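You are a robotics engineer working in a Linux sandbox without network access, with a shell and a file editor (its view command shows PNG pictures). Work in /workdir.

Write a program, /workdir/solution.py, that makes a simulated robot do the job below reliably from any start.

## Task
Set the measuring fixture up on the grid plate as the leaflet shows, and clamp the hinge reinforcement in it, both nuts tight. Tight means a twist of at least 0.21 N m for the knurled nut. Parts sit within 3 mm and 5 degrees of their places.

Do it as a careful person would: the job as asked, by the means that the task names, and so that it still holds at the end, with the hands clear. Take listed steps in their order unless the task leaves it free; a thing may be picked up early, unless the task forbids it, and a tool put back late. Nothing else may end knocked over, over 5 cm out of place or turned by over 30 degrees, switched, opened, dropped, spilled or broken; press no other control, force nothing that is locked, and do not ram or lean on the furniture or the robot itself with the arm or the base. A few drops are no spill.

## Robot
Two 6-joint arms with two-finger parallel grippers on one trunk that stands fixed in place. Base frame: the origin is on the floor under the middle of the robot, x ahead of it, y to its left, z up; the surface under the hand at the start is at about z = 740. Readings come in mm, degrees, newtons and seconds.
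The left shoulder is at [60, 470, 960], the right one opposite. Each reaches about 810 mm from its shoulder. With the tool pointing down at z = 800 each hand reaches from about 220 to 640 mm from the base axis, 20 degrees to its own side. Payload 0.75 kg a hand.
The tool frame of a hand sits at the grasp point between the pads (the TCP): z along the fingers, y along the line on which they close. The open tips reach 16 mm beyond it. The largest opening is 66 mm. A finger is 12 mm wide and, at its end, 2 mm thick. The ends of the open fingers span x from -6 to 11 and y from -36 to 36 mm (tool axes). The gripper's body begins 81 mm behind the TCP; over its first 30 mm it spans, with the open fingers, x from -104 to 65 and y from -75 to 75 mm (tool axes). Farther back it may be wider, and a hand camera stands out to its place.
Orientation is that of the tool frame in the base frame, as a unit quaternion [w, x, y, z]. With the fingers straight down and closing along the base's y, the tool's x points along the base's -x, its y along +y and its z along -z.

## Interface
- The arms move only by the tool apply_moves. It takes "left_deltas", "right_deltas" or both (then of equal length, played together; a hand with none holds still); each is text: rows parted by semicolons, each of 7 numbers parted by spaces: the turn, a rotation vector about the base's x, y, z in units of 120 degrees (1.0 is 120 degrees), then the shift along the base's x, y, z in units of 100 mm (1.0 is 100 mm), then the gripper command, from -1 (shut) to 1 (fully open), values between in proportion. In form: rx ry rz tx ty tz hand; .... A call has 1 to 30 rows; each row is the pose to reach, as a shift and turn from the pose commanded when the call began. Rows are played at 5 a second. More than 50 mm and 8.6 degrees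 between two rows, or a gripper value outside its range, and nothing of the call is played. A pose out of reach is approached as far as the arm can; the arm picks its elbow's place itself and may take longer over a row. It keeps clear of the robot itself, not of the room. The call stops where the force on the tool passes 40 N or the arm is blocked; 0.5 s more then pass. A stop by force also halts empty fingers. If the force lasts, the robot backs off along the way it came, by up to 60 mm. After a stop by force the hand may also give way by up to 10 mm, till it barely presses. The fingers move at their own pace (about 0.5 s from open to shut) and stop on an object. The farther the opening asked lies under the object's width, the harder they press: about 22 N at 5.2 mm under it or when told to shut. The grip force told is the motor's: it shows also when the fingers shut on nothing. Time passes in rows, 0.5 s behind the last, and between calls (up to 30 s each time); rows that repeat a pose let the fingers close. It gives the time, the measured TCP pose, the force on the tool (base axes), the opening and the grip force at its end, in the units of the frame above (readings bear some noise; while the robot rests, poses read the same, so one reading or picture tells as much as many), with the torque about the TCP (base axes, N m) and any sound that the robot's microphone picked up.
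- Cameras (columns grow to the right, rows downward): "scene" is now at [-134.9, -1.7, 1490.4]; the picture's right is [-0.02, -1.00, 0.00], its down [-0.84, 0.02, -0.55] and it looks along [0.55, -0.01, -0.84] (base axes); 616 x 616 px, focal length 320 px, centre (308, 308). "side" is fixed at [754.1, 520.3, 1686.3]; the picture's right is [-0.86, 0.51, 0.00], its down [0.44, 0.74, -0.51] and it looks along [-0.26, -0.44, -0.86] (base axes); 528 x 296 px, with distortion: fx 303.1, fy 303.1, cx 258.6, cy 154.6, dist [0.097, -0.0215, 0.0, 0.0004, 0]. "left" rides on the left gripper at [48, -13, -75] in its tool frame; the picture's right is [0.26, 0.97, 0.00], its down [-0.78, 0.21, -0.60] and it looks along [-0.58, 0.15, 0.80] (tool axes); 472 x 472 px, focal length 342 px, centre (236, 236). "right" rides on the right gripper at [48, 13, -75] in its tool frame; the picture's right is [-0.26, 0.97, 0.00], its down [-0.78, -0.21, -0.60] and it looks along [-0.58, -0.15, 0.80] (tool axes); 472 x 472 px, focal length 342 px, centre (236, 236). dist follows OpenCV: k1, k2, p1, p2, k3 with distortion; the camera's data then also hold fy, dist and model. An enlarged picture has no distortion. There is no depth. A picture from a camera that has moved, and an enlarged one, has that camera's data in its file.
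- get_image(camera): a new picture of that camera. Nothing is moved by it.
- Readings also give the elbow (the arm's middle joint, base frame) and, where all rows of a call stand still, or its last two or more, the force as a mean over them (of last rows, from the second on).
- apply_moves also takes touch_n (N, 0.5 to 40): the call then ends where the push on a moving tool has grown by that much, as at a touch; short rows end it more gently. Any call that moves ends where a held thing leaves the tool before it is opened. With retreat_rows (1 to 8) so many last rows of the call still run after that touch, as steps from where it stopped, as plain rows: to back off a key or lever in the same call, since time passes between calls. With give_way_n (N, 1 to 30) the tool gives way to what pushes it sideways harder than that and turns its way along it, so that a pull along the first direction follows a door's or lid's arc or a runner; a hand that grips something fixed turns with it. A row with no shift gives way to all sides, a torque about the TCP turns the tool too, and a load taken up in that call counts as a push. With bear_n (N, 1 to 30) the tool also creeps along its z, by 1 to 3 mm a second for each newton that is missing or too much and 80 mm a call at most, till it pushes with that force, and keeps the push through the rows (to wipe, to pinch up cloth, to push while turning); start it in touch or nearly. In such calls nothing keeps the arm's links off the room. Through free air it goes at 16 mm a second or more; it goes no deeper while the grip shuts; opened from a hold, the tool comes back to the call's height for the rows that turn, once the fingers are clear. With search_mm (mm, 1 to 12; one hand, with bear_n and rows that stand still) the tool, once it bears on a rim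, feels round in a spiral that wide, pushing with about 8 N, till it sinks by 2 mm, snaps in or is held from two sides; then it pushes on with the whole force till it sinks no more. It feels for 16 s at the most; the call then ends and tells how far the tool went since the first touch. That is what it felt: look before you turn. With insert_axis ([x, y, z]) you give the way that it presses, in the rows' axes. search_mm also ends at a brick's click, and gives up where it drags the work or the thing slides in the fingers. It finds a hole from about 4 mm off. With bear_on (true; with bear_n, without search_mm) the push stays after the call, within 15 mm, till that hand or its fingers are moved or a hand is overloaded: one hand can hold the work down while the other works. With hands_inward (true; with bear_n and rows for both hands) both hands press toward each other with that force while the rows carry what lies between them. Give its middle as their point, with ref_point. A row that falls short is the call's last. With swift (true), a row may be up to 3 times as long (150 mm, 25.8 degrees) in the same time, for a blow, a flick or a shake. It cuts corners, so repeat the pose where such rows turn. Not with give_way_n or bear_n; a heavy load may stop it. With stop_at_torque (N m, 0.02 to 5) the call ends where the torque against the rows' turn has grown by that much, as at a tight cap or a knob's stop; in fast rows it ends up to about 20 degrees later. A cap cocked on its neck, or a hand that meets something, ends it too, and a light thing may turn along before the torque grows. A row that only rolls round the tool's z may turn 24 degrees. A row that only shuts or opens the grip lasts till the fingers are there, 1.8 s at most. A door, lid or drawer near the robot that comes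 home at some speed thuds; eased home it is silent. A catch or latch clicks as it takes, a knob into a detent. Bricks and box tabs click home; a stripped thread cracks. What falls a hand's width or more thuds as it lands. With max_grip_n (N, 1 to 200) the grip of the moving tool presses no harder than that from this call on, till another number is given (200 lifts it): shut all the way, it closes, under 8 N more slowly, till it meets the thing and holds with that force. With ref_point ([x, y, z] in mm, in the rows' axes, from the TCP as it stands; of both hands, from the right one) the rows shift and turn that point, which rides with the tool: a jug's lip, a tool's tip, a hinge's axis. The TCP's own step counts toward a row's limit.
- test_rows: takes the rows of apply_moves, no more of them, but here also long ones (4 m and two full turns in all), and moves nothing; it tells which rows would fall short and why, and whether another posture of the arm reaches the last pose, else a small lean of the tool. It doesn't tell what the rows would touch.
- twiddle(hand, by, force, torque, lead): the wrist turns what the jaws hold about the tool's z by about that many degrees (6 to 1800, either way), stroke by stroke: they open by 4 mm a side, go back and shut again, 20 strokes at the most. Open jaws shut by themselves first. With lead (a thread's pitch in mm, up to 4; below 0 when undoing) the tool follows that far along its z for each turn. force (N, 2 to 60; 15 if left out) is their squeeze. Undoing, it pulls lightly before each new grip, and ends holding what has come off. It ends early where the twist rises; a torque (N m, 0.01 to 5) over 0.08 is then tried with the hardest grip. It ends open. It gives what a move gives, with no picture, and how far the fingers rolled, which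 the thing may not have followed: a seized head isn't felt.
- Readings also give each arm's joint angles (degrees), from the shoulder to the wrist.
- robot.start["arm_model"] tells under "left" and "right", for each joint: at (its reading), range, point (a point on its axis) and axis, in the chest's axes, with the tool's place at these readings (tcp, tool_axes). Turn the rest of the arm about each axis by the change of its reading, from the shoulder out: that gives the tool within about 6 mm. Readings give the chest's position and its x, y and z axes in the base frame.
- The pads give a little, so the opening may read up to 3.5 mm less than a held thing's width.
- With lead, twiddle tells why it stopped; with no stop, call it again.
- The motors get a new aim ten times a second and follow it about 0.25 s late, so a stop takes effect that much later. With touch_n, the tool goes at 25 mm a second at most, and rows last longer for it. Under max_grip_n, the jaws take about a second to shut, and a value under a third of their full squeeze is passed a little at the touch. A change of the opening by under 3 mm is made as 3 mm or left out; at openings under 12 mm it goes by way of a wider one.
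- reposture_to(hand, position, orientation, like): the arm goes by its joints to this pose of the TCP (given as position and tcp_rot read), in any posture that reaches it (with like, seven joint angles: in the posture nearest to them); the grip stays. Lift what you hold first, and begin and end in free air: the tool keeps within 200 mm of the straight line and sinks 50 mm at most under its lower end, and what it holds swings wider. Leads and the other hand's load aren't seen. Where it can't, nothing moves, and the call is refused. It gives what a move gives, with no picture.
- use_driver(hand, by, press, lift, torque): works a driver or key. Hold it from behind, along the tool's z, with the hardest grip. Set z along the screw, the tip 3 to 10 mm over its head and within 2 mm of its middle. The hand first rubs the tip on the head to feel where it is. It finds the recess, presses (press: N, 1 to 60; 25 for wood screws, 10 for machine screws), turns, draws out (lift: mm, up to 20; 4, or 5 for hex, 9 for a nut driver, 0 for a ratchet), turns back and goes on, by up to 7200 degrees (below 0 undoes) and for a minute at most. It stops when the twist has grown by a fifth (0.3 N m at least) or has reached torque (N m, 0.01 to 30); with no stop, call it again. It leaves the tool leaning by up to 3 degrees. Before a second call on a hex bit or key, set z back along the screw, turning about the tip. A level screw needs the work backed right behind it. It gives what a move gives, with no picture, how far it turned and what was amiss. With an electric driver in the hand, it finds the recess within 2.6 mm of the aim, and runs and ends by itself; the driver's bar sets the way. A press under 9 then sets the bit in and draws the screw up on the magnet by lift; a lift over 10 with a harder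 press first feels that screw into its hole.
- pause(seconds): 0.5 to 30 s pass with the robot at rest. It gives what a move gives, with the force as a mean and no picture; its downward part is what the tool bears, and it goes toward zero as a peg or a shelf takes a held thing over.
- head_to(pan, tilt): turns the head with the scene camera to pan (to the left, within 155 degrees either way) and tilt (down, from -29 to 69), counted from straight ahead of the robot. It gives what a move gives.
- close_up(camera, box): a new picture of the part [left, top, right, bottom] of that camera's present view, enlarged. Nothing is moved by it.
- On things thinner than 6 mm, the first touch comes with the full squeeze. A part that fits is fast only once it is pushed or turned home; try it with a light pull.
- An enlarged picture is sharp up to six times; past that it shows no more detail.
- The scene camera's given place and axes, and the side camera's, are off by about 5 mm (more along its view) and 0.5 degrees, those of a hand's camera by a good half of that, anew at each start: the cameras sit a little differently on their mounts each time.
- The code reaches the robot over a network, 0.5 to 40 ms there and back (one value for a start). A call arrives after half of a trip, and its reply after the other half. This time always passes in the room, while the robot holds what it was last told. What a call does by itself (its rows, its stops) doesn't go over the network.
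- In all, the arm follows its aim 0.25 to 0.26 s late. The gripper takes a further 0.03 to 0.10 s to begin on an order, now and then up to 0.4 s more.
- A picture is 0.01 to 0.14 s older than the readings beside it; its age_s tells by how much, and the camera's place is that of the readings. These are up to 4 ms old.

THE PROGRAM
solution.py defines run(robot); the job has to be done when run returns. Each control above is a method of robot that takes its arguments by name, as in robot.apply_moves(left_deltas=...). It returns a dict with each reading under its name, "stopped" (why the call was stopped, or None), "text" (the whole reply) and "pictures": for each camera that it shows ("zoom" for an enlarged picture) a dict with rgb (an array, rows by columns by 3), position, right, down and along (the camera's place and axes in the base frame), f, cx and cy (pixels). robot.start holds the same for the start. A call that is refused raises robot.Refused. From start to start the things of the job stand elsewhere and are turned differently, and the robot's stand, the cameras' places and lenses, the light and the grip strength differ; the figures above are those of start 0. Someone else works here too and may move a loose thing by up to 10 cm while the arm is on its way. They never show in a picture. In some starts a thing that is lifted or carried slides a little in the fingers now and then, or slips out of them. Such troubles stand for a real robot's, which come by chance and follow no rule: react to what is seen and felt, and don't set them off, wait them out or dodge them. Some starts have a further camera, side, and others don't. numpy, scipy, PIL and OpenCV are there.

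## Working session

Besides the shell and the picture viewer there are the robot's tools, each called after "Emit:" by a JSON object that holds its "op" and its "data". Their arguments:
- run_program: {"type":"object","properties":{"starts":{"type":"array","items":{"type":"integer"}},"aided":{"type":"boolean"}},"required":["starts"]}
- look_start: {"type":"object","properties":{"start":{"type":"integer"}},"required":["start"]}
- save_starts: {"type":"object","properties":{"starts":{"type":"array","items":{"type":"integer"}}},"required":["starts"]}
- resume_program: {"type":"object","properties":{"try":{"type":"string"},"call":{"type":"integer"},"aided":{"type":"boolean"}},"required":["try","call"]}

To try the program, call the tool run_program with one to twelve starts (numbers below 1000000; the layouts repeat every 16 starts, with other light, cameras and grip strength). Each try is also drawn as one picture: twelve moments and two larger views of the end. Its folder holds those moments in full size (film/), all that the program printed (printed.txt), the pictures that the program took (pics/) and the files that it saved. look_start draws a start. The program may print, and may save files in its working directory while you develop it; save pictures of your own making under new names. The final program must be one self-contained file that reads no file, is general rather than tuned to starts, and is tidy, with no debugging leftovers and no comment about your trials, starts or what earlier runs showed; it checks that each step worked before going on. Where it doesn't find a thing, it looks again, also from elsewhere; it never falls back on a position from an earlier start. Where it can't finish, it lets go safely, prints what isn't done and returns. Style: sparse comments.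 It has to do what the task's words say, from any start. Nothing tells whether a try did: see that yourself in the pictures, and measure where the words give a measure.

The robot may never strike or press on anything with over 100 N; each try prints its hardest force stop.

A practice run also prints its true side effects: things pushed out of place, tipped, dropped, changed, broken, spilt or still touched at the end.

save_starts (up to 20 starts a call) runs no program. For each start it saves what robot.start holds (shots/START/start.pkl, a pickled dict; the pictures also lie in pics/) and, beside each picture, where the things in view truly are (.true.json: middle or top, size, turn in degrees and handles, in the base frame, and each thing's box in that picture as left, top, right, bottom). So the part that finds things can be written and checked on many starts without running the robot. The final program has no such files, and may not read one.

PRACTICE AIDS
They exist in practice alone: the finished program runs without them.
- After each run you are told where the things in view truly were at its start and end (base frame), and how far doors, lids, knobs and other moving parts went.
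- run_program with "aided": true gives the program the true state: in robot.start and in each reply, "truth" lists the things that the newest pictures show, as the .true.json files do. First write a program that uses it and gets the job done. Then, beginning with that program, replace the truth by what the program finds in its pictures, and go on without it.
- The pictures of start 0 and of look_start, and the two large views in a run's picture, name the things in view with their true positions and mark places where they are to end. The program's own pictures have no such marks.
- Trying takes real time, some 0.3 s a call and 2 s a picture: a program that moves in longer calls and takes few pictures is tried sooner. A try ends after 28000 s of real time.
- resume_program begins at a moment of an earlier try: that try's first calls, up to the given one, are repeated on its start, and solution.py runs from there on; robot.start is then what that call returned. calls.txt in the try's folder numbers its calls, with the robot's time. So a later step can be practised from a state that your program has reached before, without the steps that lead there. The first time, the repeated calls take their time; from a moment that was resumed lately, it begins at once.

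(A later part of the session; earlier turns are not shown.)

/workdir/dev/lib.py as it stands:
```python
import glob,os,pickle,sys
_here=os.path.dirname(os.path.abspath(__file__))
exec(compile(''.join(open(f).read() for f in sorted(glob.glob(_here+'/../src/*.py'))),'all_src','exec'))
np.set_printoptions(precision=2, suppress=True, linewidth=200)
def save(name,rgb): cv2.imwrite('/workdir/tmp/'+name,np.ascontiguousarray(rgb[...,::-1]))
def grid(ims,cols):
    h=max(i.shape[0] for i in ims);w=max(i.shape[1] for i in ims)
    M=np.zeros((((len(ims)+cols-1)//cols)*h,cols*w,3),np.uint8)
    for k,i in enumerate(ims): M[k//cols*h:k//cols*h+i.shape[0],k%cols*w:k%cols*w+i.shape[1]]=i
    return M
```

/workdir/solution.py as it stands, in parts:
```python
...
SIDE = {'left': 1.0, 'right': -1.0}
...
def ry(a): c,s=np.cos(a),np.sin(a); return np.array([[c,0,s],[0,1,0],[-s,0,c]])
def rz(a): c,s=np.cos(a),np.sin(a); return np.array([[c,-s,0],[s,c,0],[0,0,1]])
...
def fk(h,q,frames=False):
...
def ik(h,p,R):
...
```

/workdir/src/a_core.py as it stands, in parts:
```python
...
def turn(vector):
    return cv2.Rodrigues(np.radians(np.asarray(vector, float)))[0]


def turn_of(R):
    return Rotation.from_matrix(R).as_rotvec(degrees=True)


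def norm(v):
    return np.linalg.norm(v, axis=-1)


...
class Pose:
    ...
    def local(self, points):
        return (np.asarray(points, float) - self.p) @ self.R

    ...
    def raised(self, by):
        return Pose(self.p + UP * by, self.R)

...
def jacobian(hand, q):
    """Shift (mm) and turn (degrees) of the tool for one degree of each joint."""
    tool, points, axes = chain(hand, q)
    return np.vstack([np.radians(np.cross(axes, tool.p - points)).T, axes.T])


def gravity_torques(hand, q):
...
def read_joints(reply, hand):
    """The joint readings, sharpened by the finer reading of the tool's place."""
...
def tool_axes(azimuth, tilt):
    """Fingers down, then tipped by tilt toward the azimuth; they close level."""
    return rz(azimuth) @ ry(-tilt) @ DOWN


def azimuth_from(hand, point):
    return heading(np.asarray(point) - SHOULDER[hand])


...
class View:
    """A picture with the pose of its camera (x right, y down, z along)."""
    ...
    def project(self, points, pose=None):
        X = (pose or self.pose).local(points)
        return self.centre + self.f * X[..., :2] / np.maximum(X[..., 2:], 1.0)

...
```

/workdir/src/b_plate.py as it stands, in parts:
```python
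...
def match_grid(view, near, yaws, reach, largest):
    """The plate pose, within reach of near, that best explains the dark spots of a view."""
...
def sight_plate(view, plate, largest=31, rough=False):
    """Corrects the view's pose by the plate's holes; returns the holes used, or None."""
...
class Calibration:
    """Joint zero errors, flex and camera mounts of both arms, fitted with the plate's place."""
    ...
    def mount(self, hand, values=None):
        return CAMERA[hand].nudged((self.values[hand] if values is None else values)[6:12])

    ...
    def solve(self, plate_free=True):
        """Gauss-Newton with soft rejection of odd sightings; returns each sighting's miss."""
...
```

View /workdir/tmp/a.png

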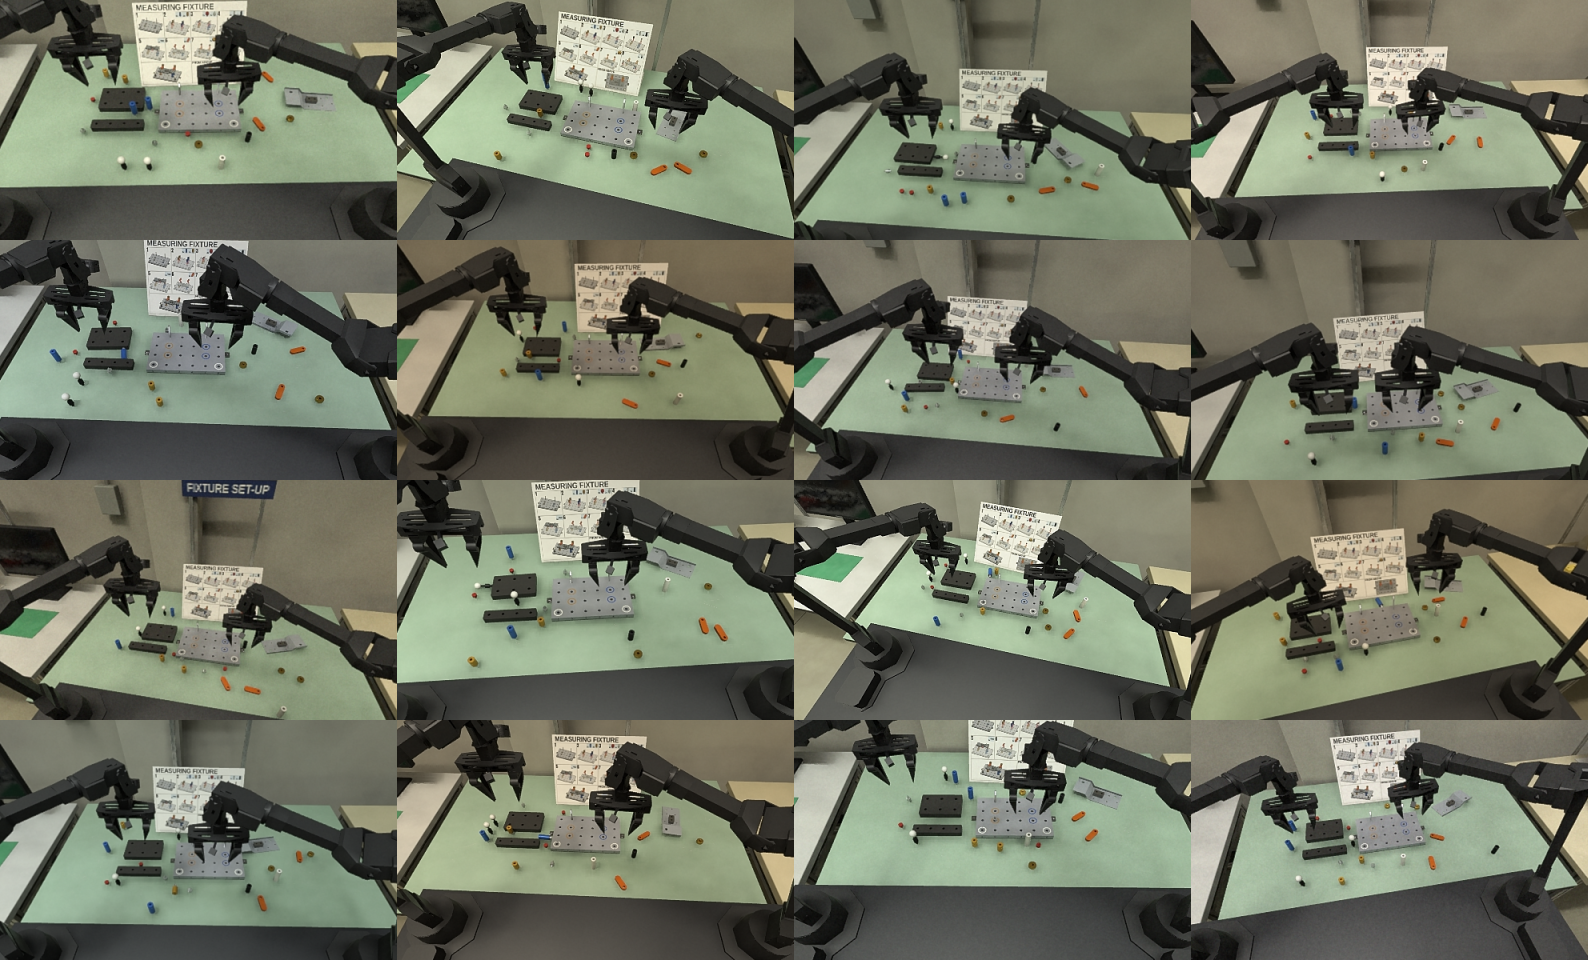

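```bash
cd /workdir; cat > src/c_arm.py <<'E'


# ---------------------------------------------------------------- moving the soft arms

LIMITS = np.array([[-165, 165], [-98, 66], [38, 170], [-165, 165], [9, 120], [-168, 168]], float)
PLAY = np.array([0.22, 0.56, 0.55, 0.3, 0.36, 0.3])
SAG = np.array([0, -0.198, -0.1, -1, -0.5, 0])
OPEN = 66.0


class Trouble(Exception):
    """A step did not go as planned."""


def within_limits(q):
    return q is not None and bool(((q >= LIMITS[:, 0]) & (q <= LIMITS[:, 1])).all())


def joint_line(hand, start, goal, step=40.0):
    """Joint angles from start to goal, eased in and out, about step mm a row at most."""
    probe = [fk(hand, start + (goal - start) * t) for t in np.linspace(0, 1, 7)]
    length = max(max(norm(b.p - a.p), 5.4 * norm(turn_of(b.R @ a.R.T))) for a, b in zip(probe, probe[1:]))
    count = int(np.ceil(max(6 * length, 4 * abs(goal - start).max(), 1) / step))
    paces = np.r_[0.5, np.ones(count - 1), 0.5] if count > 1 else np.ones(1)
    return [start + (goal - start) * t for t in np.cumsum(paces) / paces.sum()]


class Arm:
    """One arm. Its commands lead the wanted joint angles by the joints' friction and sag."""

    def __init__(self, rig, hand):
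        self.rig, self.hand = rig, hand
        self.opening = OPEN
        self.bias = np.zeros(6)
        self.read(rig.robot.start)
        self.aim = fk(hand, self.q)

    def read(self, reply):
        self.q = read_joints(reply, self.hand)
        self.gap = float(reply[self.hand + "_finger_gap"])
        self.squeeze = float(reply[self.hand + "_grasp_force"])

    @property
    def tool(self):
        return self.rig.calibration.tool(self.hand, self.q)

    def joints(self, pose):
        q = self.rig.calibration.joints(self.hand, pose)
        return q if within_limits(q) else None

    def lead(self, q, way):
        torques = gravity_torques(self.hand, q)
        return q + SAG * torques + way * (PLAY + [0, 0.088 * torques[1], 0, 0, 0, 0]) + self.bias

    def anchor(self, q=None):
        """Goes by the joints to q, which also makes the commanded pose known again."""
        q = self.lead(self.q if q is None else q, 0)
        self.aim = fk(self.hand, q)
        x, y, z, w = Rotation.from_matrix(self.aim.R).as_quat()
        self.rig.call("reposture_to", hand=self.hand, position=self.aim.p.tolist(),
                      orientation=[float(w), float(x), float(y), float(z)], like=np.insert(q, 2, 0).tolist())

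    def play(self, commands, openings=None, **options):
        """Plays joint commands as rows; returns why the robot stopped, or None."""
        rows, last = [], self.aim
        for k, q in enumerate(commands):
            pose = fk(self.hand, q)
            spin = turn_of(pose.R @ last.R.T)
            count = max(1, int(np.ceil(max(norm(pose.p - last.p) / 49, norm(spin) / 8.4))))
            opening = self.opening if openings is None else openings[k]
            rows += [(Pose(last.p + (pose.p - last.p) * t, turn(spin * t) @ last.R), opening)
                     for t in np.arange(1, count + 1) / count]
            last = pose
        for k in range(0, len(rows), 30):
            text = "; ".join(" ".join(f"{v:.6f}" for v in (*turn_of(pose.R @ self.aim.R.T) / 120,
                                                           *(pose.p - self.aim.p) / 100, 2 * opening / OPEN - 1))
                             for pose, opening in rows[k:k + 30])
            reply = self.rig.call("apply_moves", **{self.hand + "_deltas": text}, **options)
            self.aim, self.opening = rows[k:k + 30][-1]
            if reply["stopped"]:
                self.aim = fk(self.hand, self.q)
                return reply["stopped"]
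        return None

    def commands(self, path, start=None):
        at, commands = self.q.copy() if start is None else start.copy(), []
        way = np.zeros(6)
        for q in path:
            moving = abs(q - at) > 0.03
            way, at = np.where(moving, np.sign(q - at), way), np.where(moving, q, at)
            commands.append(self.lead(q, way))
        return commands

    def follow(self, path, **options):
        return self.play(self.commands(path), **options)

    def line(self, goal, step=12.0, start=None):
        """Joint angles along the straight way of the tool to the goal, or None out of reach."""
        start = start or self.tool
        spin = turn_of(goal.R @ start.R.T)
        count = int(np.ceil(max(norm(goal.p - start.p), 4 * norm(spin), 0.1) / step))
        path = [self.joints(Pose(start.p + (goal.p - start.p) * t, turn(spin * t) @ start.R))
                for t in np.arange(1, count + 1) / count]
        return None if any(q is None for q in path) else path

    def rest(self):
        """The command that leaves each joint in the middle of its friction."""
        return self.lead(self.q, 0)

    def settle(self, goal, within=0.5, tries=8, point=(0, 0, 0), upright=0.5, slack=1.0):
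        """Brings a point of the tool to its place in the goal pose, moving as few joints as it can."""
        push = np.zeros(6)
        for attempt in range(tries + 1):
            tool = self.tool
            miss, spin = goal(point) - tool(point), turn_of(goal.R @ tool.R.T)
            if (norm(miss[:2]) < within and abs(miss[2]) < slack and norm(spin) < 2 * upright) or attempt == tries:
                return norm(miss[:2])
            J = jacobian(self.hand, self.q)
            J[:3] += np.radians(np.cross(J[3:].T, tool.R @ point)).T
            A = J * np.array([1 / within, 1 / within, 1 / slack] + [0.6 / upright] * 3)[:, None]
            b = np.r_[miss[:2] / within, miss[2] / slack, 0.6 * spin / upright]
            options = []
            for chosen in itertools.product((0, 1), repeat=6):
                change = np.linalg.lstsq(A * chosen, b, rcond=1e-6)[0]
                options.append((norm(A @ change - b) ** 2 + 0.25 * sum(chosen) + 0.1 * change @ change, change))
            change = min(options[1:], key=lambda option: option[0])[1]
            way, before = np.sign(change) * (abs(change) > 1e-6), self.q
            push = np.where(push * way > 0, push, 0)
            if self.play([self.lead(before + change, way) + push] * 2 + [self.lead(before + change, 0)]):
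                raise Trouble("the arm was stopped")
            push += 0.6 * (before + change - self.q) * abs(way)

    def grip(self, opening, **options):
        self.play([self.rest()] * 3, [opening] * 3, **options)


class Rig:
    """The robot with its two arms and its cameras."""

    def __init__(self, robot):
        self.robot = robot
        self.calibration = Calibration(Pose())
        self.arms = {hand: Arm(self, hand) for hand in SIDE}
        self.lenses = {name: View(picture) for name, picture in robot.start["pictures"].items()}

    def call(self, name, **arguments):
        reply = getattr(self.robot, name)(**arguments)
        if "left_position" in reply:
            for arm in self.arms.values():
                arm.read(reply)
        return reply

    def camera(self, name):
        if name in SIDE:
            return self.arms[name].tool * self.calibration.mount(name)
        return self.lenses[name].pose

    def picture(self, name):
        view = View(self.call("get_image", camera=name)["pictures"][name])
        if name in SIDE:
            view.pose = self.camera(name)
        return view

    def close_up(self, name, points, margin=10.0, most=6.0):
        """An enlarged picture of what lies within margin mm of the points."""
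        lens, pose = self.lenses[name], self.camera(name)
        points = np.reshape(points, (-1, 3))
        uv = lens.project(points, pose)
        extra = margin * lens.f / max(pose.local(points)[:, 2].min(), 30)
        side = lens.size.min()
        half = np.clip(np.ptp(uv, axis=0).max() / 2 + extra, side / most / 2, side / 2)
        if half > 0.45 * side and name in SIDE:
            return self.picture(name)
        middle = np.clip((uv.min(0) + uv.max(0)) / 2 + 0.5, half, lens.size - half)
        reply = self.call("close_up", camera=name, box=np.r_[middle - half, middle + half].tolist())
        view = View(reply["pictures"]["zoom"])
        view.pose = pose
        return view
E
cat > dev/build.py <<'E'
"""build.py [exp files...]: concatenates src (+ dev extras) into solution.py"""
import sys,glob
s=''.join(open(f).read() for f in sorted(glob.glob('/workdir/src/*.py')))
for f in sys.argv[1:]: s+='\n\n'+open('/workdir/dev/'+f).read()
open('/workdir/solution.py','w').write(s); compile(s,'solution.py','exec'); print(len(s.splitlines()),'lines')
E
cat > dev/rec.py <<'E'
import pickle as _pk, time as _tm, traceback as _tb
np.set_printoptions(precision=2, suppress=True, linewidth=200)
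class Recorder:
    def __init__(s, robot):
        s._r=robot; s.start=robot.start; s.Refused=robot.Refused; s.f=open('log.pkl','wb'); s.n=0; s.t=0; s.truth={}; s.last=robot.start; s.real=0
        s.note('start',{},robot.start)
    def note(s,*item):
        _pk.dump(item,s.f); s.f.flush()
    def __getattr__(s,name):
        f=getattr(s._r,name)
        def g(**kw):
            t=_tm.time(); r=f(**kw); s.real+=_tm.time()-t; s.n+=1; s.t=r.get('t',s.t)
            if 'left_position' in r: s.last=r
            s.reply=r
            s.note(name,kw,{k:v for k,v in r.items() if k!='pictures'})
            if r.get('stopped'): print('  [call %d STOP %s]'%(s.n,r['stopped']))
            return r
        return g
E
cat > dev/x6.py <<'E'
def looking(hand, target, distance, azimuth, elevation, roll=0):
    axes = rz(azimuth) @ ry(elevation) @ np.array([[0.0, 0, 1], [1, 0, 0], [0, 1, 0]]) @ rz(roll)
    return Pose(target - distance * axes[:, 2], axes) * CAMERA[hand].inv()
def run(robot):
    robot=Recorder(robot); rig=Rig(robot)
    park={h:ik(h,Pose([250,520*SIDE[h],1020],tool_axes(15*SIDE[h],0))) for h in SIDE}
    for h in SIDE: rig.arms[h].anchor(park[h])
    rig.call('head_to',pan=0,tilt=50)
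    v=rig.picture('scene'); rig.lenses['scene']=v; robot.note('view','scene',v.__dict__,robot.reply.get('truth'))
    T=robot.reply.get('truth')
    for x,ys in ((330,(-480,-160,160,480)),(640,(-480,-160,160,480))):
        for y in ys:
            z=rig.close_up('scene',[[x+a,y+b,750] for a in(-155,155) for b in (-160,160)],25); robot.note('view','tile',z.__dict__,None)
    z=rig.close_up('scene',[[x,y,760] for x in(400,660) for y in (-320,330)],0); robot.note('view','plate',z.__dict__,None)
    t=_tm.time(); plate,s=match_grid(z,np.array([530,0,760.]),np.arange(-6,7,2),220,21); print(plate.p,plate.yaw,s,_tm.time()-t)
    z=rig.close_up('scene',plate(HOLES),40); robot.note('view','plate2',z.__dict__,None)
    z=rig.close_up('scene',plate([[200,-170,0],[200,170,0],[260,0,230]]),40); robot.note('view','leaflet',z.__dict__,None)
    cal=rig.calibration=Calibration(plate)
    for h,arm in rig.arms.items():
        az=azimuth_from(h,plate.p); C=[]
        for d,da,el,ro in itertools.product((200,260,330),(-45,0,45),(35,55,75),(-70,0,70)):
            pose=looking(h,plate([-15,30*SIDE[h],0]),d,az+da,el,ro); q=ik(h,pose)
            if within_limits(q) and q[2]>50 and q[4]>18 and pose([[0,0,16],[62,0,-70],[-112,0,-92],[0,75,-72],[0,-75,-72]])[:,2].min()>875 and pose.p[0]<590: C.append((q,el,d,da,ro))
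        Q=np.array([c[0] for c in C]); first=int(np.argmax([c[1]-abs(c[4])*.2-abs(c[3])*.2+c[2]*.01 for c in C])); pick=[first]; W=np.array([3,2,2,1,1.5,1])
        while len(pick)<9: pick.append(int(np.argmax(norm((Q[:,None]-Q[pick])*W).min(1))))
        order=[pick.pop(0)]
        while pick: order.append(pick.pop(int(np.argmin(norm(Q[pick]-Q[order[-1]])))))
        out=[]
        for k in order:
            arm.follow(joint_line(h,arm.q,Q[k])+[Q[k]]); v=rig.picture(h); robot.note('view',('cal',h,arm.q,C[k][1:]),v.__dict__,None)
            g=sight_plate(v,cal.plate,41,len([s for s in cal.sightings if s[0]==h])<2)
            if g is None or g.sum()<8: out.append('none'); continue
            cal.add(h,arm.q,v,g); out.append('%d/%.1f'%(g.sum(),cal.solve()[-1]))
        print(h,len(C),*out)
        mine=[t for t in T if (t['centre'][1]>0)==(h=='left') and (t['tilt']>10 or any(w in t['name'] for w in('pin','nut','hinge','finger','pad')))]
        for t in mine[:5]:
            X=np.array(t['centre'])
            for d,el in ((170,55),(190,40),(220,35),(260,30)):
                pose=looking(h,X,d,azimuth_from(h,X),el); q=arm.joints(pose)
                if q is not None and q[2]>48 and pose.p[2]>835 and not(pose.p[0]>620 and abs(pose.p[1]-plate.p[1])<260): break
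            else: continue
            hi=arm.joints(pose.raised(70)); up=arm.joints(arm.tool.raised(50))
            if hi is None or up is None: continue
            arm.follow(joint_line(h,arm.q,up)+joint_line(h,up,hi)+joint_line(h,hi,q)+[q])
            n=robot.n; e0=arm.tool.p-pose.p; e=arm.settle(pose,0.35); print(' settle',e0,robot.n-n,round(e,2),end=';')
            z=rig.close_up(h,X,max(t['size'])*.6+12); robot.note('view',('part',h,arm.q,t),z.__dict__,None)
        up=arm.joints(arm.tool.raised(80)); arm.follow(joint_line(h,arm.q,up)+joint_line(h,up,park[h])); print()
    print(cal.solve().round(1),cal.plate.p,cal.plate.yaw,robot.t,robot.n,robot.real); robot.note('cal',cal.values,cal.plate.__dict__)
E
python3 dev/build.py rec.py x6.py; cat >> dev/lib.py <<'E'
def load(d):
    f=open(('/workdir/runs/' if '/' not in d else '')+d+'/log.pkl','rb'); L=[]
    while True:
        try: L.append(pickle.load(f))
        except (EOFError,pickle.UnpicklingError): return L
def mkview(d):
    v=View.__new__(View); v.__dict__.update(d); return v
E
python3 - <<'E'
import re
s=open('/workdir/dev/rec.py').read()
s=s.replace("_pk.dump(item,s.f); s.f.flush()","_Pk(s.f).dump(item); s.f.flush()")
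s=s.replace("class Recorder:","""class _Pk(_pk.Pickler):
    def persistent_id(s,o):
        if isinstance(o,Pose): return ('Pose',o.p.tolist(),o.R.tolist())
class Recorder:""")
open('/workdir/dev/rec.py','w').write(s)
s=open('/workdir/dev/lib.py').read()
s=s.replace("L.append(pickle.load(f))","L.append(_Un(f).load())")
s+="""class _Un(pickle.Unpickler):
    def persistent_load(s,i): return Pose(i[1],np.array(i[2]))
"""
open('/workdir/dev/lib.py','w').write(s)
E
python3 dev/build.py rec.py x6.py
```

```text
666 lines
669 lines
```

Emit:
{"op": "run_program", "data": {"starts": [2,14], "aided": true}}

```text
start 2: the program ran to its end; ended at 108 s after 65 calls; force stops 0; side effects: none; picture: runs/006_start2/film.png
truly, at the start (base frame, mm): short gold column middle [749.0, 346.0, 762.0], turned -12.0 degrees; locating pin middle [452.0, 515.0, 749.0], turned -172.0 degrees; short gold column middle [360.0, 295.0, 762.0], turned -90.0 degrees; rest pad middle [353.0, 412.0, 750.0], turned -76.0 degrees; tall blue column middle [324.0, 155.0, 772.0], turned -90.0 degrees; locating pin middle [568.0, 233.0, 757.0], turned -25.0 degrees; tall blue column middle [308.0, 222.0, 772.0], turned 164.0 degrees; rest pad middle [349.0, 371.0, 750.0], turned -153.0 degrees; reference sphere middle [547.0, 301.0, 751.0], turned -176.0 degrees; reference sphere middle [748.0, 288.0, 776.0], turned 117.0 degrees; hinge reinforcement middle [617.0, -255.0, 755.0], turned -147.0 degrees; short black spacer middle [551.0, -125.0, 761.0], turned 51.0 degrees; clamp finger middle [403.0, -167.0, 745.0], turned -165.0 degrees; long white spacer middle [499.0, -387.0, 771.0], turned 66.0 degrees; clamp finger middle [436.0, -343.0, 745.0], turned -17.0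 degrees; knurled nut middle [350.0, -22.0, 748.0], turned -154.0 degrees
truly, at the end (base frame, mm): short gold column middle [749.0, 346.0, 762.0], turned -12.0 degrees; locating pin middle [452.0, 515.0, 749.0], turned -172.0 degrees; short gold column middle [360.0, 295.0, 762.0], turned -90.0 degrees; rest pad middle [353.0, 412.0, 750.0], turned -76.0 degrees; tall blue column middle [324.0, 155.0, 772.0], turned -90.0 degrees; locating pin middle [568.0, 233.0, 757.0], turned -25.0 degrees; tall blue column middle [308.0, 222.0, 772.0], turned 164.0 degrees; rest pad middle [349.0, 371.0, 750.0], turned -153.0 degrees; reference sphere middle [547.0, 301.0, 751.0], turned -176.0 degrees; reference sphere middle [748.0, 288.0, 776.0], turned 117.0 degrees; hinge reinforcement middle [617.0, -255.0, 755.0], turned -147.0 degrees; short black spacer middle [551.0, -125.0, 761.0], turned 51.0 degrees; clamp finger middle [403.0, -167.0, 745.0], turned -165.0 degrees; long white spacer middle [499.0, -387.0, 771.0], turned 66.0 degrees; clamp finger middle [436.0, -343.0, 745.0], turned -17.0 degrees; knurled nut middle [350.0, -22.0, 748.0], turned -154.0 degrees
[526.44  60.54 760.  ] 0.0 28.777112530992866 0.16201138496398926
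left 30 21/0.1 21/0.5 19/1.4 17/1.1 21/2.4 21/2.5 19/3.6 22/2.6 18/3.7
 settle [-2.16  0.25 -0.53] 5 0.15;
right 13 22/0.1 17/1.9 19/2.8 21/3.6 18/2.1 20/2.8 20/4.0 18/3.1 22/2.0
 settle [-1.22 -1.24 -1.83] 1 0.26;
[2.2 3.7 2.3 2.3 3.6 5.  5.8 4.6 4.9 3.7 2.  3.4 4.9 3.  3.7 4.  2.8 2. ] [531.62  70.75 760.  ] -0.18297177317716917 108.2 65 109.94776892662048

start 14: the program ran to its end; ended at 115 s after 79 calls; force stops 0; side effects: none; picture: runs/006_start14/film.png
truly, at the start (base frame, mm): short gold column middle [389.0, 71.0, 762.0], turned -16.0 degrees; locating pin middle [626.0, 363.0, 757.0], turned 68.0 degrees; short gold column middle [370.0, -23.0, 762.0], turned -18.0 degrees; rest pad middle [482.0, 368.0, 750.0], turned -165.0 degrees; tall blue column middle [737.0, 171.0, 772.0], turned 93.0 degrees; locating pin middle [506.0, -5.0, 766.0], turned -172.0 degrees; tall blue column middle [637.0, 98.0, 772.0], turned -27.0 degrees; rest pad middle [395.0, -170.0, 750.0], turned 34.0 degrees; reference sphere middle [760.0, 218.0, 776.0], turned 102.0 degrees; reference sphere middle [403.0, 294.0, 776.0], turned -69.0 degrees; hinge reinforcement middle [671.0, -448.0, 755.0], turned 62.0 degrees; short black spacer middle [628.0, -284.0, 761.0], turned 110.0 degrees; clamp finger middle [445.0, -381.0, 745.0], turned -135.0 degrees; long white spacer middle [401.0, -126.0, 771.0], turned 61.0 degrees; clamp finger middle [542.0, -347.0, 745.0], turned -145.0 degrees; knurled nut middle [303.0, -139.0, 748.0], turned -90.0 degrees
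truly, at the end (base frame, mm): short gold column middle [389.0, 71.0, 762.0], turned -16.0 degrees; locating pin middle [626.0, 363.0, 757.0], turned 68.0 degrees; short gold column middle [370.0, -23.0, 762.0], turned -18.0 degrees; rest pad middle [482.0, 368.0, 750.0], turned -165.0 degrees; tall blue column middle [737.0, 171.0, 772.0], turned 93.0 degrees; locating pin middle [506.0, -5.0, 766.0], turned -172.0 degrees; tall blue column middle [637.0, 98.0, 772.0], turned -27.0 degrees; rest pad middle [395.0, -170.0, 750.0], turned 34.0 degrees; reference sphere middle [760.0, 218.0, 776.0], turned 102.0 degrees; reference sphere middle [403.0, 294.0, 776.0], turned -69.0 degrees; hinge reinforcement middle [671.0, -448.0, 755.0], turned 62.0 degrees; short black spacer middle [628.0, -284.0, 761.0], turned 110.0 degrees; clamp finger middle [445.0, -381.0, 745.0], turned -135.0 degrees; long white spacer middle [401.0, -126.0, 771.0], turned 61.0 degrees; clamp finger middle [542.0, -347.0, 745.0], turned -145.0 degrees; knurled nut middle [303.0, -139.0, 748.0], turned -90.0 degrees
[544.29 -79.58 760.  ] 0.0 27.479339964359106 0.18515300750732422
left 13 19/0.0 16/0.2 18/0.7 12/1.0 21/1.1 20/0.7 13/1.1 12/0.4 21/0.8
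 settle [-0.46  1.66 -1.43] 4 0.19;
right 28 19/0.1 19/0.6 12/5.4 21/8.2 16/5.8 17/8.2 none 20/2.8 none
 settle [ 1.06  0.11 -0.99] 8 0.51; settle [ 1.14 -2.09 -0.78] 8 1.85;
[2.8 3.  5.1 1.9 2.6 5.4 4.3 3.9 3.5 4.1 5.3 5.2 6.7 3.5 7.9 2.8] [533.44 -83.1  760.  ] -0.41668786367126853 114.7 79 117.98612070083618
```

```bash
cd /workdir/dev; cat > v1.py <<'E'
from lib import *
L=load(sys.argv[1])
V=[(l[1],mkview(l[2])) for l in L if l[0]=='view']
ims=[v.rgb for n,v in V if n in('scene','tile','plate2','leaflet')]
save('a.png',grid([ims[k] for k in (8,7,6,5,4,3,2,1,0,9,10)][:8],4)[::1]); save('b.png',grid([ims[k] for k in (0,9,10)],3))
print([round(v.f) for n,v in V])
E
python3 v1.py 006_start2; cd ..; python3 -c "
import cv2
a=cv2.imread('tmp/a.png'); cv2.imwrite('tmp/a.png',cv2.resize(a,None,fx=.75,fy=.75,interpolation=cv2.INTER_AREA))"
```

```text
[278, 1086, 1279, 1280, 1086, 1405, 1611, 1611, 1404, 858, 1666, 1593, 342, 342, 342, 342, 342, 342, 342, 342, 342, 1940, 342, 342, 342, 342, 342, 342, 342, 342, 342, 463]
```

View /workdir/tmp/a.png

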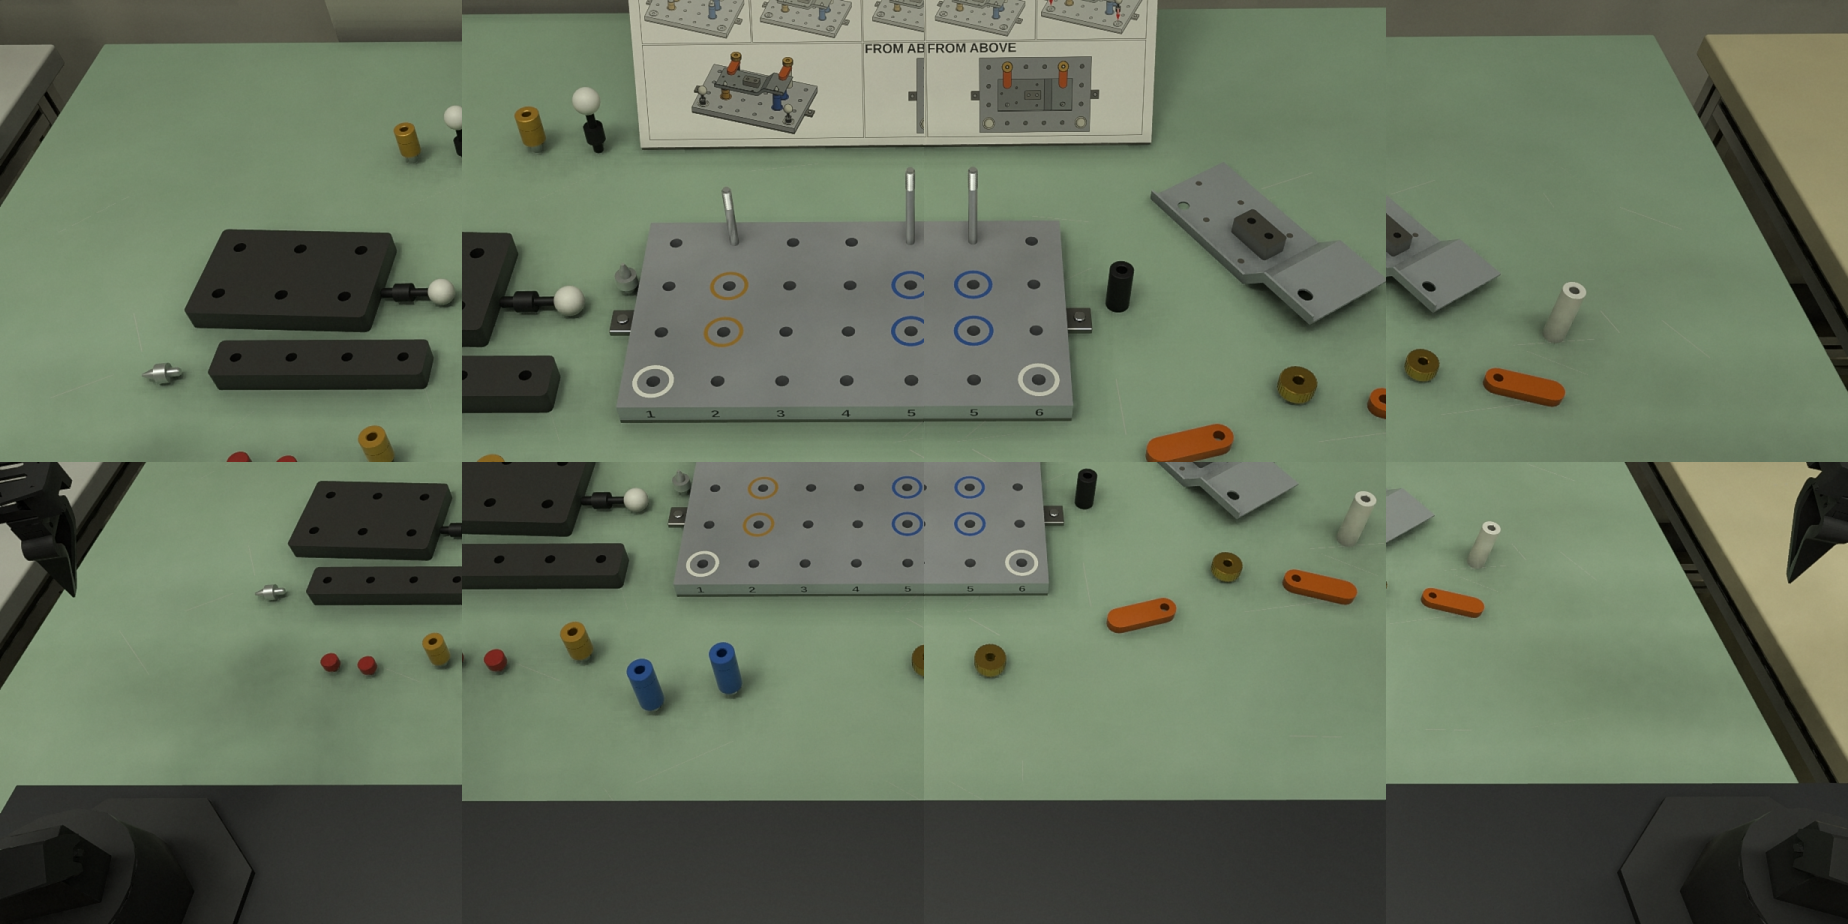

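View /workdir/tmp/b.png

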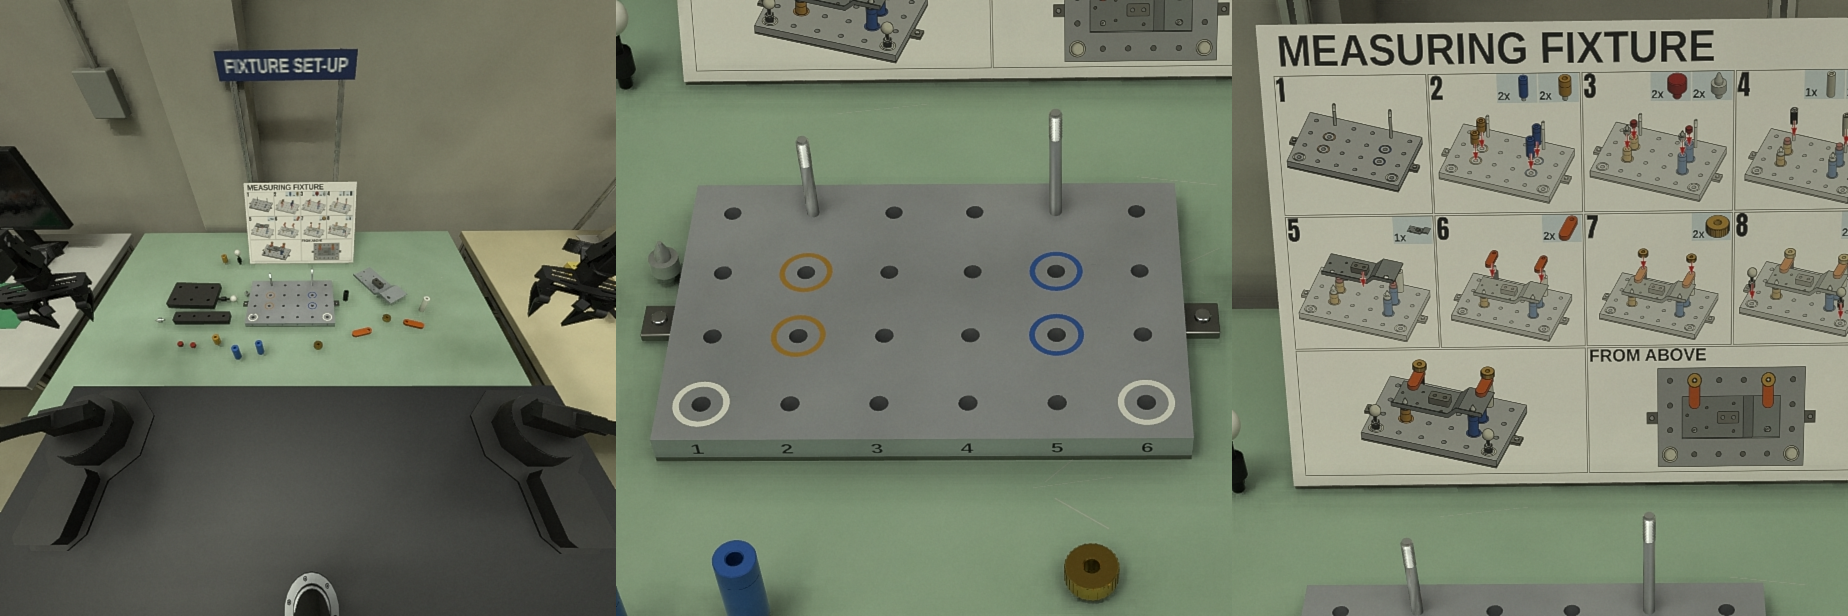

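```bash
cd /workdir/dev; cat > v2.py <<'E'
from lib import *
L=load(sys.argv[1]); h=sys.argv[2]; a,b=int(sys.argv[3]),int(sys.argv[4])
n=0
for l in L:
    if l[0] in('view','cal','start','note'): continue
    n+=1
    if a<=n<=b and l[0]=='apply_moves' and h+'_deltas' in l[1]:
        r=l[2]; rows=l[1][h+'_deltas'].split(';'); 
        print(n,r['t'],len(rows),read_joints(r,h),np.array(r[h+'_position']),np.array(rows[0].split(),float)*[120,120,120,100,100,100,1],np.array(r[h+'_wrist_force']),r[h+'_finger_gap'])
E
python3 v2.py 006_start14 right 54 80
```

```text
55 81.3 24 [  27.42   10.7   105.71   -9.51   24.93 -123.49] [ 517.5 -248.3  955.4] [-0.39 -4.4   0.8   0.37  7.27 15.01  1.  ] [15.5  7.4 -1.1] 66.0
57 85.1 16 [ 56.92   8.32 130.71 -77.78  45.68  11.  ] [ 377.7 -238.1  896.5] [ -0.26   2.12  -2.21 -10.21   1.    -8.96   1.  ] [ 8.8  9.4 -6. ] 66.0
59 89.1 17 [ 47.87  33.76  86.97  -3.78  41.58 -13.79] [425.4 -79.1 833. ] [ 0.41 -0.5  -0.16  4.15  2.1  17.46  1.  ] [2.2 2.7 5.9] 66.0
60 90.2 3 [ 47.88  33.72  86.98  -3.59  41.71 -14.06] [424.7 -79.1 833.1] [ 1.57 -1.42  0.38 -0.08  5.02 22.45  1.  ] [ 4.1  2.1 -2.7] 66.0
61 91.3 3 [ 48.    33.63  87.02  -3.7   41.76 -13.99] [423.9 -78.7 833.7] [ 0.48 -0.33  0.36 -2.74  0.58  8.74  1.  ] [ 2.1  0.9 -1.8] 66.0
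62 92.5 3 [ 47.89  33.61  87.02  -3.69  41.71 -14.1 ] [424.8 -79.2 834. ] [-0.08 -0.03 -0.23  1.8  -1.41 -0.25  1.  ] [ 1.4  0.9 -1.6] 66.0
63 93.6 3 [ 47.88  33.61  87.    -3.36  41.73 -14.17] [424.3 -78.7 834. ] [-0.07  0.53 -0.17 -1.4  -0.57 -0.33  1.  ] [-1.   0.6 -3.7] 66.0
64 94.7 3 [ 47.88  33.6   87.    -3.68  41.78 -13.97] [424.8 -79.3 834.1] [-0.59  0.02  0.23 -0.18 -1.72 -0.43  1.  ] [-1.2 -1.9 -3.3] 66.0
65 95.8 3 [ 47.98  33.58  86.99  -3.86  42.29 -13.87] [423.4 -80.2 833.8] [-0.4   0.23  0.12 -2.45  0.23 -0.39  1.  ] [-1.4 -0.8 -1.4] 66.0
66 97.0 3 [ 47.86  33.58  86.98  -3.57  41.45 -14.09] [425.5 -78.3 834.7] [ 0.3  -0.42 -0.21  2.92 -0.47  0.78  1.  ] [ 7.1  8.5 -0.5] 66.0
67 98.1 3 [ 47.96  33.57  86.98  -3.71  41.79 -14.01] [424.4 -78.8 834.4] [-0.26  0.46  0.23 -2.85  0.4  -0.54  1.  ] [ 6.1  7.4 -0.3] 66.0
69 102.5 19 [  3.82  20.89 111.41  -5.23  24.91 -12.21] [ 521.6 -446.8  833.3] [ 1.05 -1.16 -0.09  3.16  3.2  27.11  1.  ] [2.  1.2 6. ] 66.0
70 103.6 3 [  4.2   20.89 111.63  -5.47  24.49 -12.16] [ 521.3 -444.   832.7] [-0.11 -1.99  0.34  3.2   4.19 17.23  1.  ] [ 8.2  1.  -1.2] 66.0
71 104.7 3 [  4.19  20.59 111.6   -6.16  24.96 -11.36] [ 520.8 -445.3  834.7] [-0.13 -0.87 -0.15  1.33 -2.25  9.65  1.  ] [-1.1 -1.1 -0.8] 66.0
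72 105.8 3 [  4.22  20.83 111.58  -6.25  24.9  -10.87] [ 520.7 -445.2  833. ] [ 0.22  1.08 -0.67 -2.17  0.13 -8.93  1.  ] [-4.4 -2.2 -3.5] 66.0
73 107.0 3 [  4.22  20.81 111.55  -5.68  24.97 -11.52] [ 520.6 -444.4  833.1] [ 0.2  -0.76  0.1   0.99  0.84  9.25  1.  ] [ 0.3  0.5 -2. ] 66.0
74 108.2 3 [  4.16  20.65 111.81  -5.48  24.67 -11.79] [ 520.1 -444.5  833.4] [ 0.22 -0.76 -0.39 -1.07 -1.9   7.45  1.  ] [-4.4 -1.  -3. ] 66.0
75 109.3 3 [  4.06  20.61 111.28  -5.27  24.87 -12.08] [ 523.1 -444.9  836.2] [ 0.12 -0.81 -0.13  4.47 -1.44  3.25  1.  ] [ 5.4 -0.3  0.7] 66.0
76 110.4 3 [  4.3   20.62 111.8   -5.58  25.01 -11.8 ] [ 519.1 -443.7  833.3] [-0.04  0.81  0.36 -4.91  1.82 -3.43  1.  ] [-7.6 -1.3 -3.8] 66.0
77 111.5 3 [  4.23  20.63 111.33  -5.27  25.09 -11.86] [ 522.  -443.6  835.5] [-0.09 -0.49 -0.32  3.71 -2.31  3.12  1.  ] [ 1.4  0.5 -2. ] 66.0
79 114.7 13 [-14.81 -30.64 126.63   0.2   84.31   0.22] [ 249.3 -519.3 1017.4] [ 0.29 -1.47 -0.14  6.61  1.4  26.09  1.  ] [11.1 -1.7  3.5] 66.0
```

```bash
cd /workdir/dev; cat > v3.py <<'E'
from lib import *
ims=[]
for d in sys.argv[1:]:
    for l in load(d):
        if l[0]=='view' and l[1][0]=='part':
            v=mkview(l[2]); ims.append((255*(v.rgb[::-1,::-1]/255.)**.75).astype(np.uint8)); print(l[1][3]['name'],l[1][3]['size'],end='; ')
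save('a.png',grid(ims,4))
E
python3 v3.py 006_start2 006_start14; python3 - <<'E'
import json,glob
S={}
for f in glob.glob('/workdir/shots/*/pics/000_scene.true.json'):
    d=json.load(open(f)); L=d if isinstance(d,list) else d.get('things',d)
    for t in L: S.setdefault(t['name'],set()).add((tuple(t['size']),t['tilt'],tuple(t['foot_top_z'])))
for k,v in S.items(): print(k,v)
E
```

```text
locating pin [18.0, 18.0, 33.0]; hinge reinforcement [200.0, 86.0, 30.0]; locating pin [18.0, 18.0, 33.0]; locating pin [18.0, 18.0, 33.0]; hinge reinforcement [200.0, 86.0, 30.0]; short gold column {((22.0, 22.0, 44.0), 90, (739.0, 763.0)), ((22.0, 22.0, 44.0), 0, (740.0, 784.0))}
locating pin {((18.0, 18.0, 33.0), 0, (750.0, 783.0)), ((18.0, 18.0, 33.0), 0, (740.0, 773.0)), ((18.0, 18.0, 33.0), 90, (738.0, 759.0))}
rest pad {((18.0, 18.0, 20.0), 0, (740.0, 760.0)), ((18.0, 18.0, 20.0), 180, (740.0, 760.0))}
tall blue column {((22.0, 22.0, 64.0), 90, (736.0, 766.0)), ((22.0, 22.0, 64.0), 90, (737.0, 765.0)), ((22.0, 22.0, 64.0), 0, (740.0, 804.0)), ((22.0, 22.0, 64.0), 90, (735.0, 766.0)), ((22.0, 22.0, 64.0), 90, (738.0, 764.0))}
reference sphere {((25.0, 25.0, 72.0), 85, (730.0, 771.0)), ((25.0, 25.0, 72.0), 85, (733.0, 768.0)), ((25.0, 25.0, 72.0), 0, (740.0, 811.0))}
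hinge reinforcement {((200.0, 86.0, 30.0), 0, (740.0, 770.0))}
short black spacer {((20.0, 19.0, 42.0), 0, (740.0, 782.0))}
clamp finger {((22.0, 68.0, 10.0), 0, (740.0, 750.0))}
long white spacer {((20.0, 19.0, 62.0), 0, (740.0, 802.0))}
knurled nut {((28.0, 27.0, 16.0), 0, (740.0, 756.0))}
```

View /workdir/tmp/a.png

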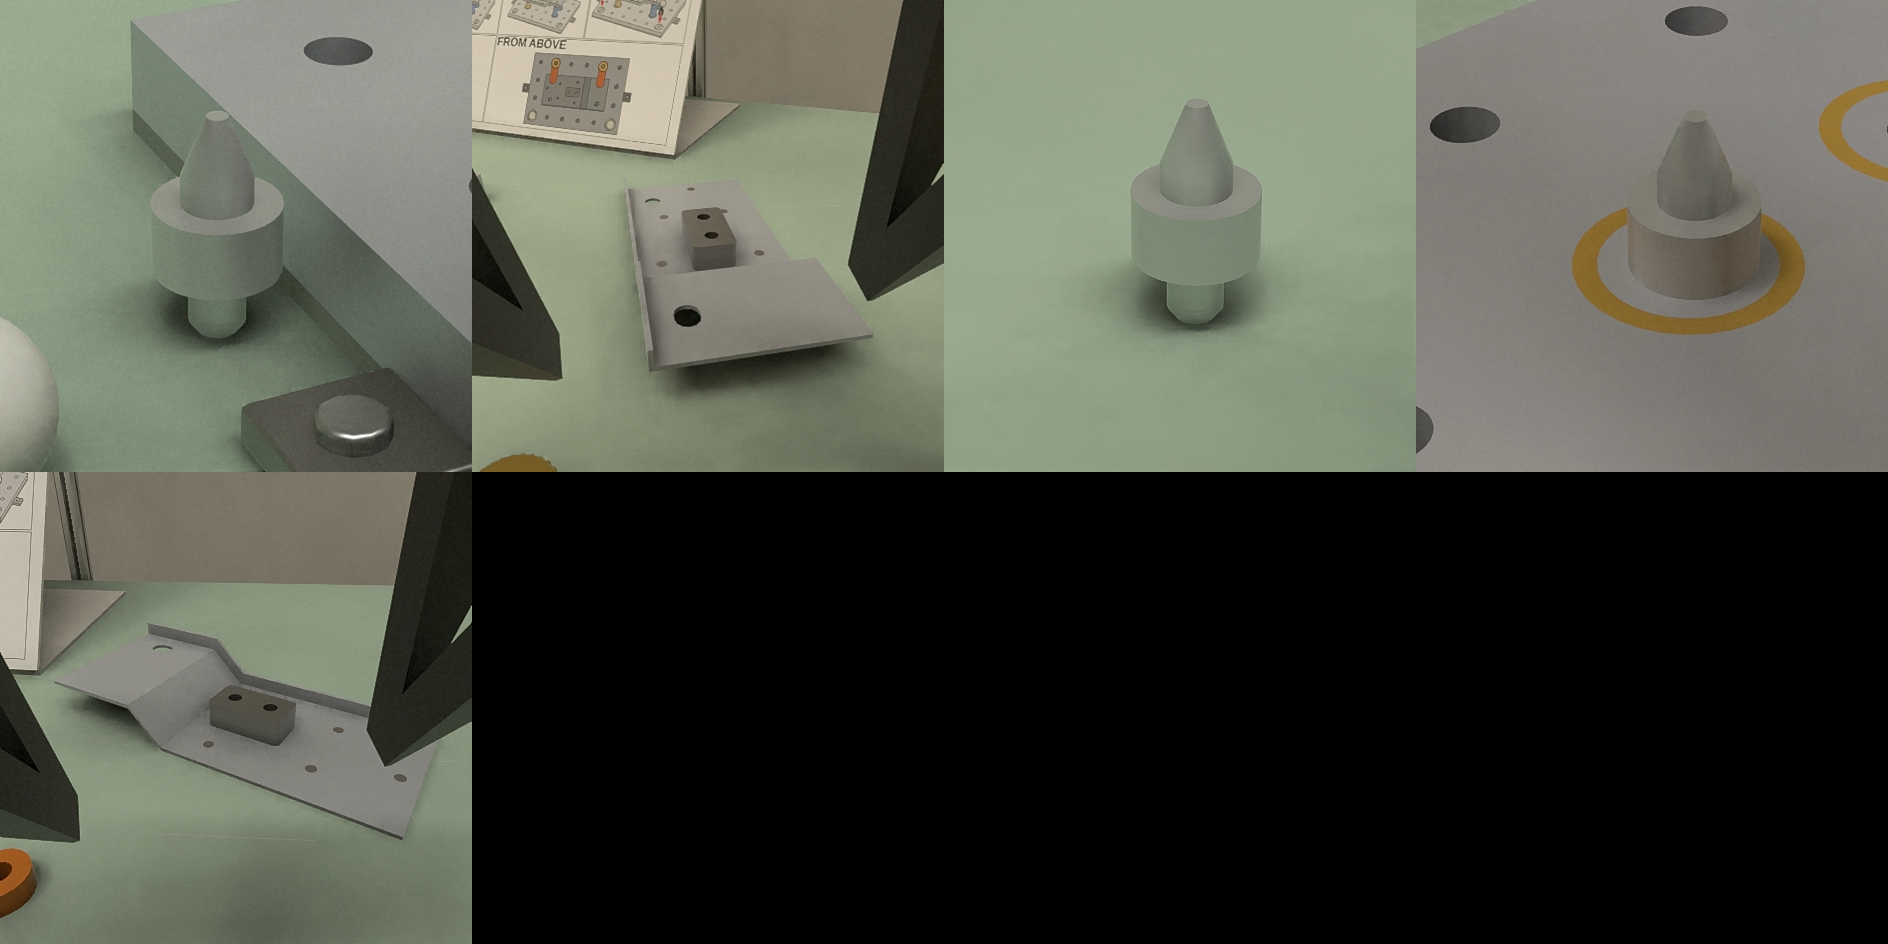

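```bash
cd /workdir; python3 - <<'E'
s=open('dev/x6.py').read()
a=s.index("        mine=[t for"); b=s.index("        up=arm.joints(arm.tool.raised(80))")
s=s[:a]+'''        mine=[t for t in T if (t['centre'][1]>0)==(h=='left')]
        rng=np.random.default_rng(int(abs(plate.p[1])*100)); rng.shuffle(mine); mine.sort(key=lambda t:-t['tilt'])
        for t in mine[:4]:
            X=np.array(t['centre'])
            for tilt in (0,15,30,40,50):
                pose=Pose(X,tool_axes(azimuth_from(h,X),tilt))*Pose([0,0,-75]); pose=pose.raised(max(0,838-pose.p[2])); q=arm.joints(pose)
                if q is not None and q[2]>52 and not(pose.p[0]>640 and abs(pose.p[1]-plate.p[1])<260) and not (abs(pose.p[0]-620)<90 and abs(pose.p[1]-plate.p[1])<170): break
            else: continue
            hi=arm.joints(pose.raised(70)); up=arm.joints(arm.tool.raised(50))
            if hi is None or up is None: continue
            arm.follow(joint_line(h,arm.q,up)+joint_line(h,up,hi)+joint_line(h,hi,q)+[q])
            z=rig.close_up(h,X,max(t['size'])*.6+12); robot.note('view',('part',h,arm.q,t),z.__dict__,None)
        if h=='left':
            q=ik(h,Pose([480,200,930],tool_axes(-30,30))); up=arm.joints(arm.tool.raised(50)); arm.follow(joint_line(h,arm.q,up)+joint_line(h,up,q))
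            for k in range(12):
                arm.play([arm.lead(q-1.2,-1),arm.lead(q,1)]+[arm.lead(q,1)]*(k//6)*2); robot.note('note','wander',k,arm.q-q,robot.t)
            for k in range(6):
                arm.play([arm.lead(q,0)]*2); robot.note('note','hold',k,arm.q-q,robot.t)
'''+s[b:]
open('dev/x7.py','w').write(s)
E
python3 dev/build.py rec.py x7.py
```

```text
675 lines
```

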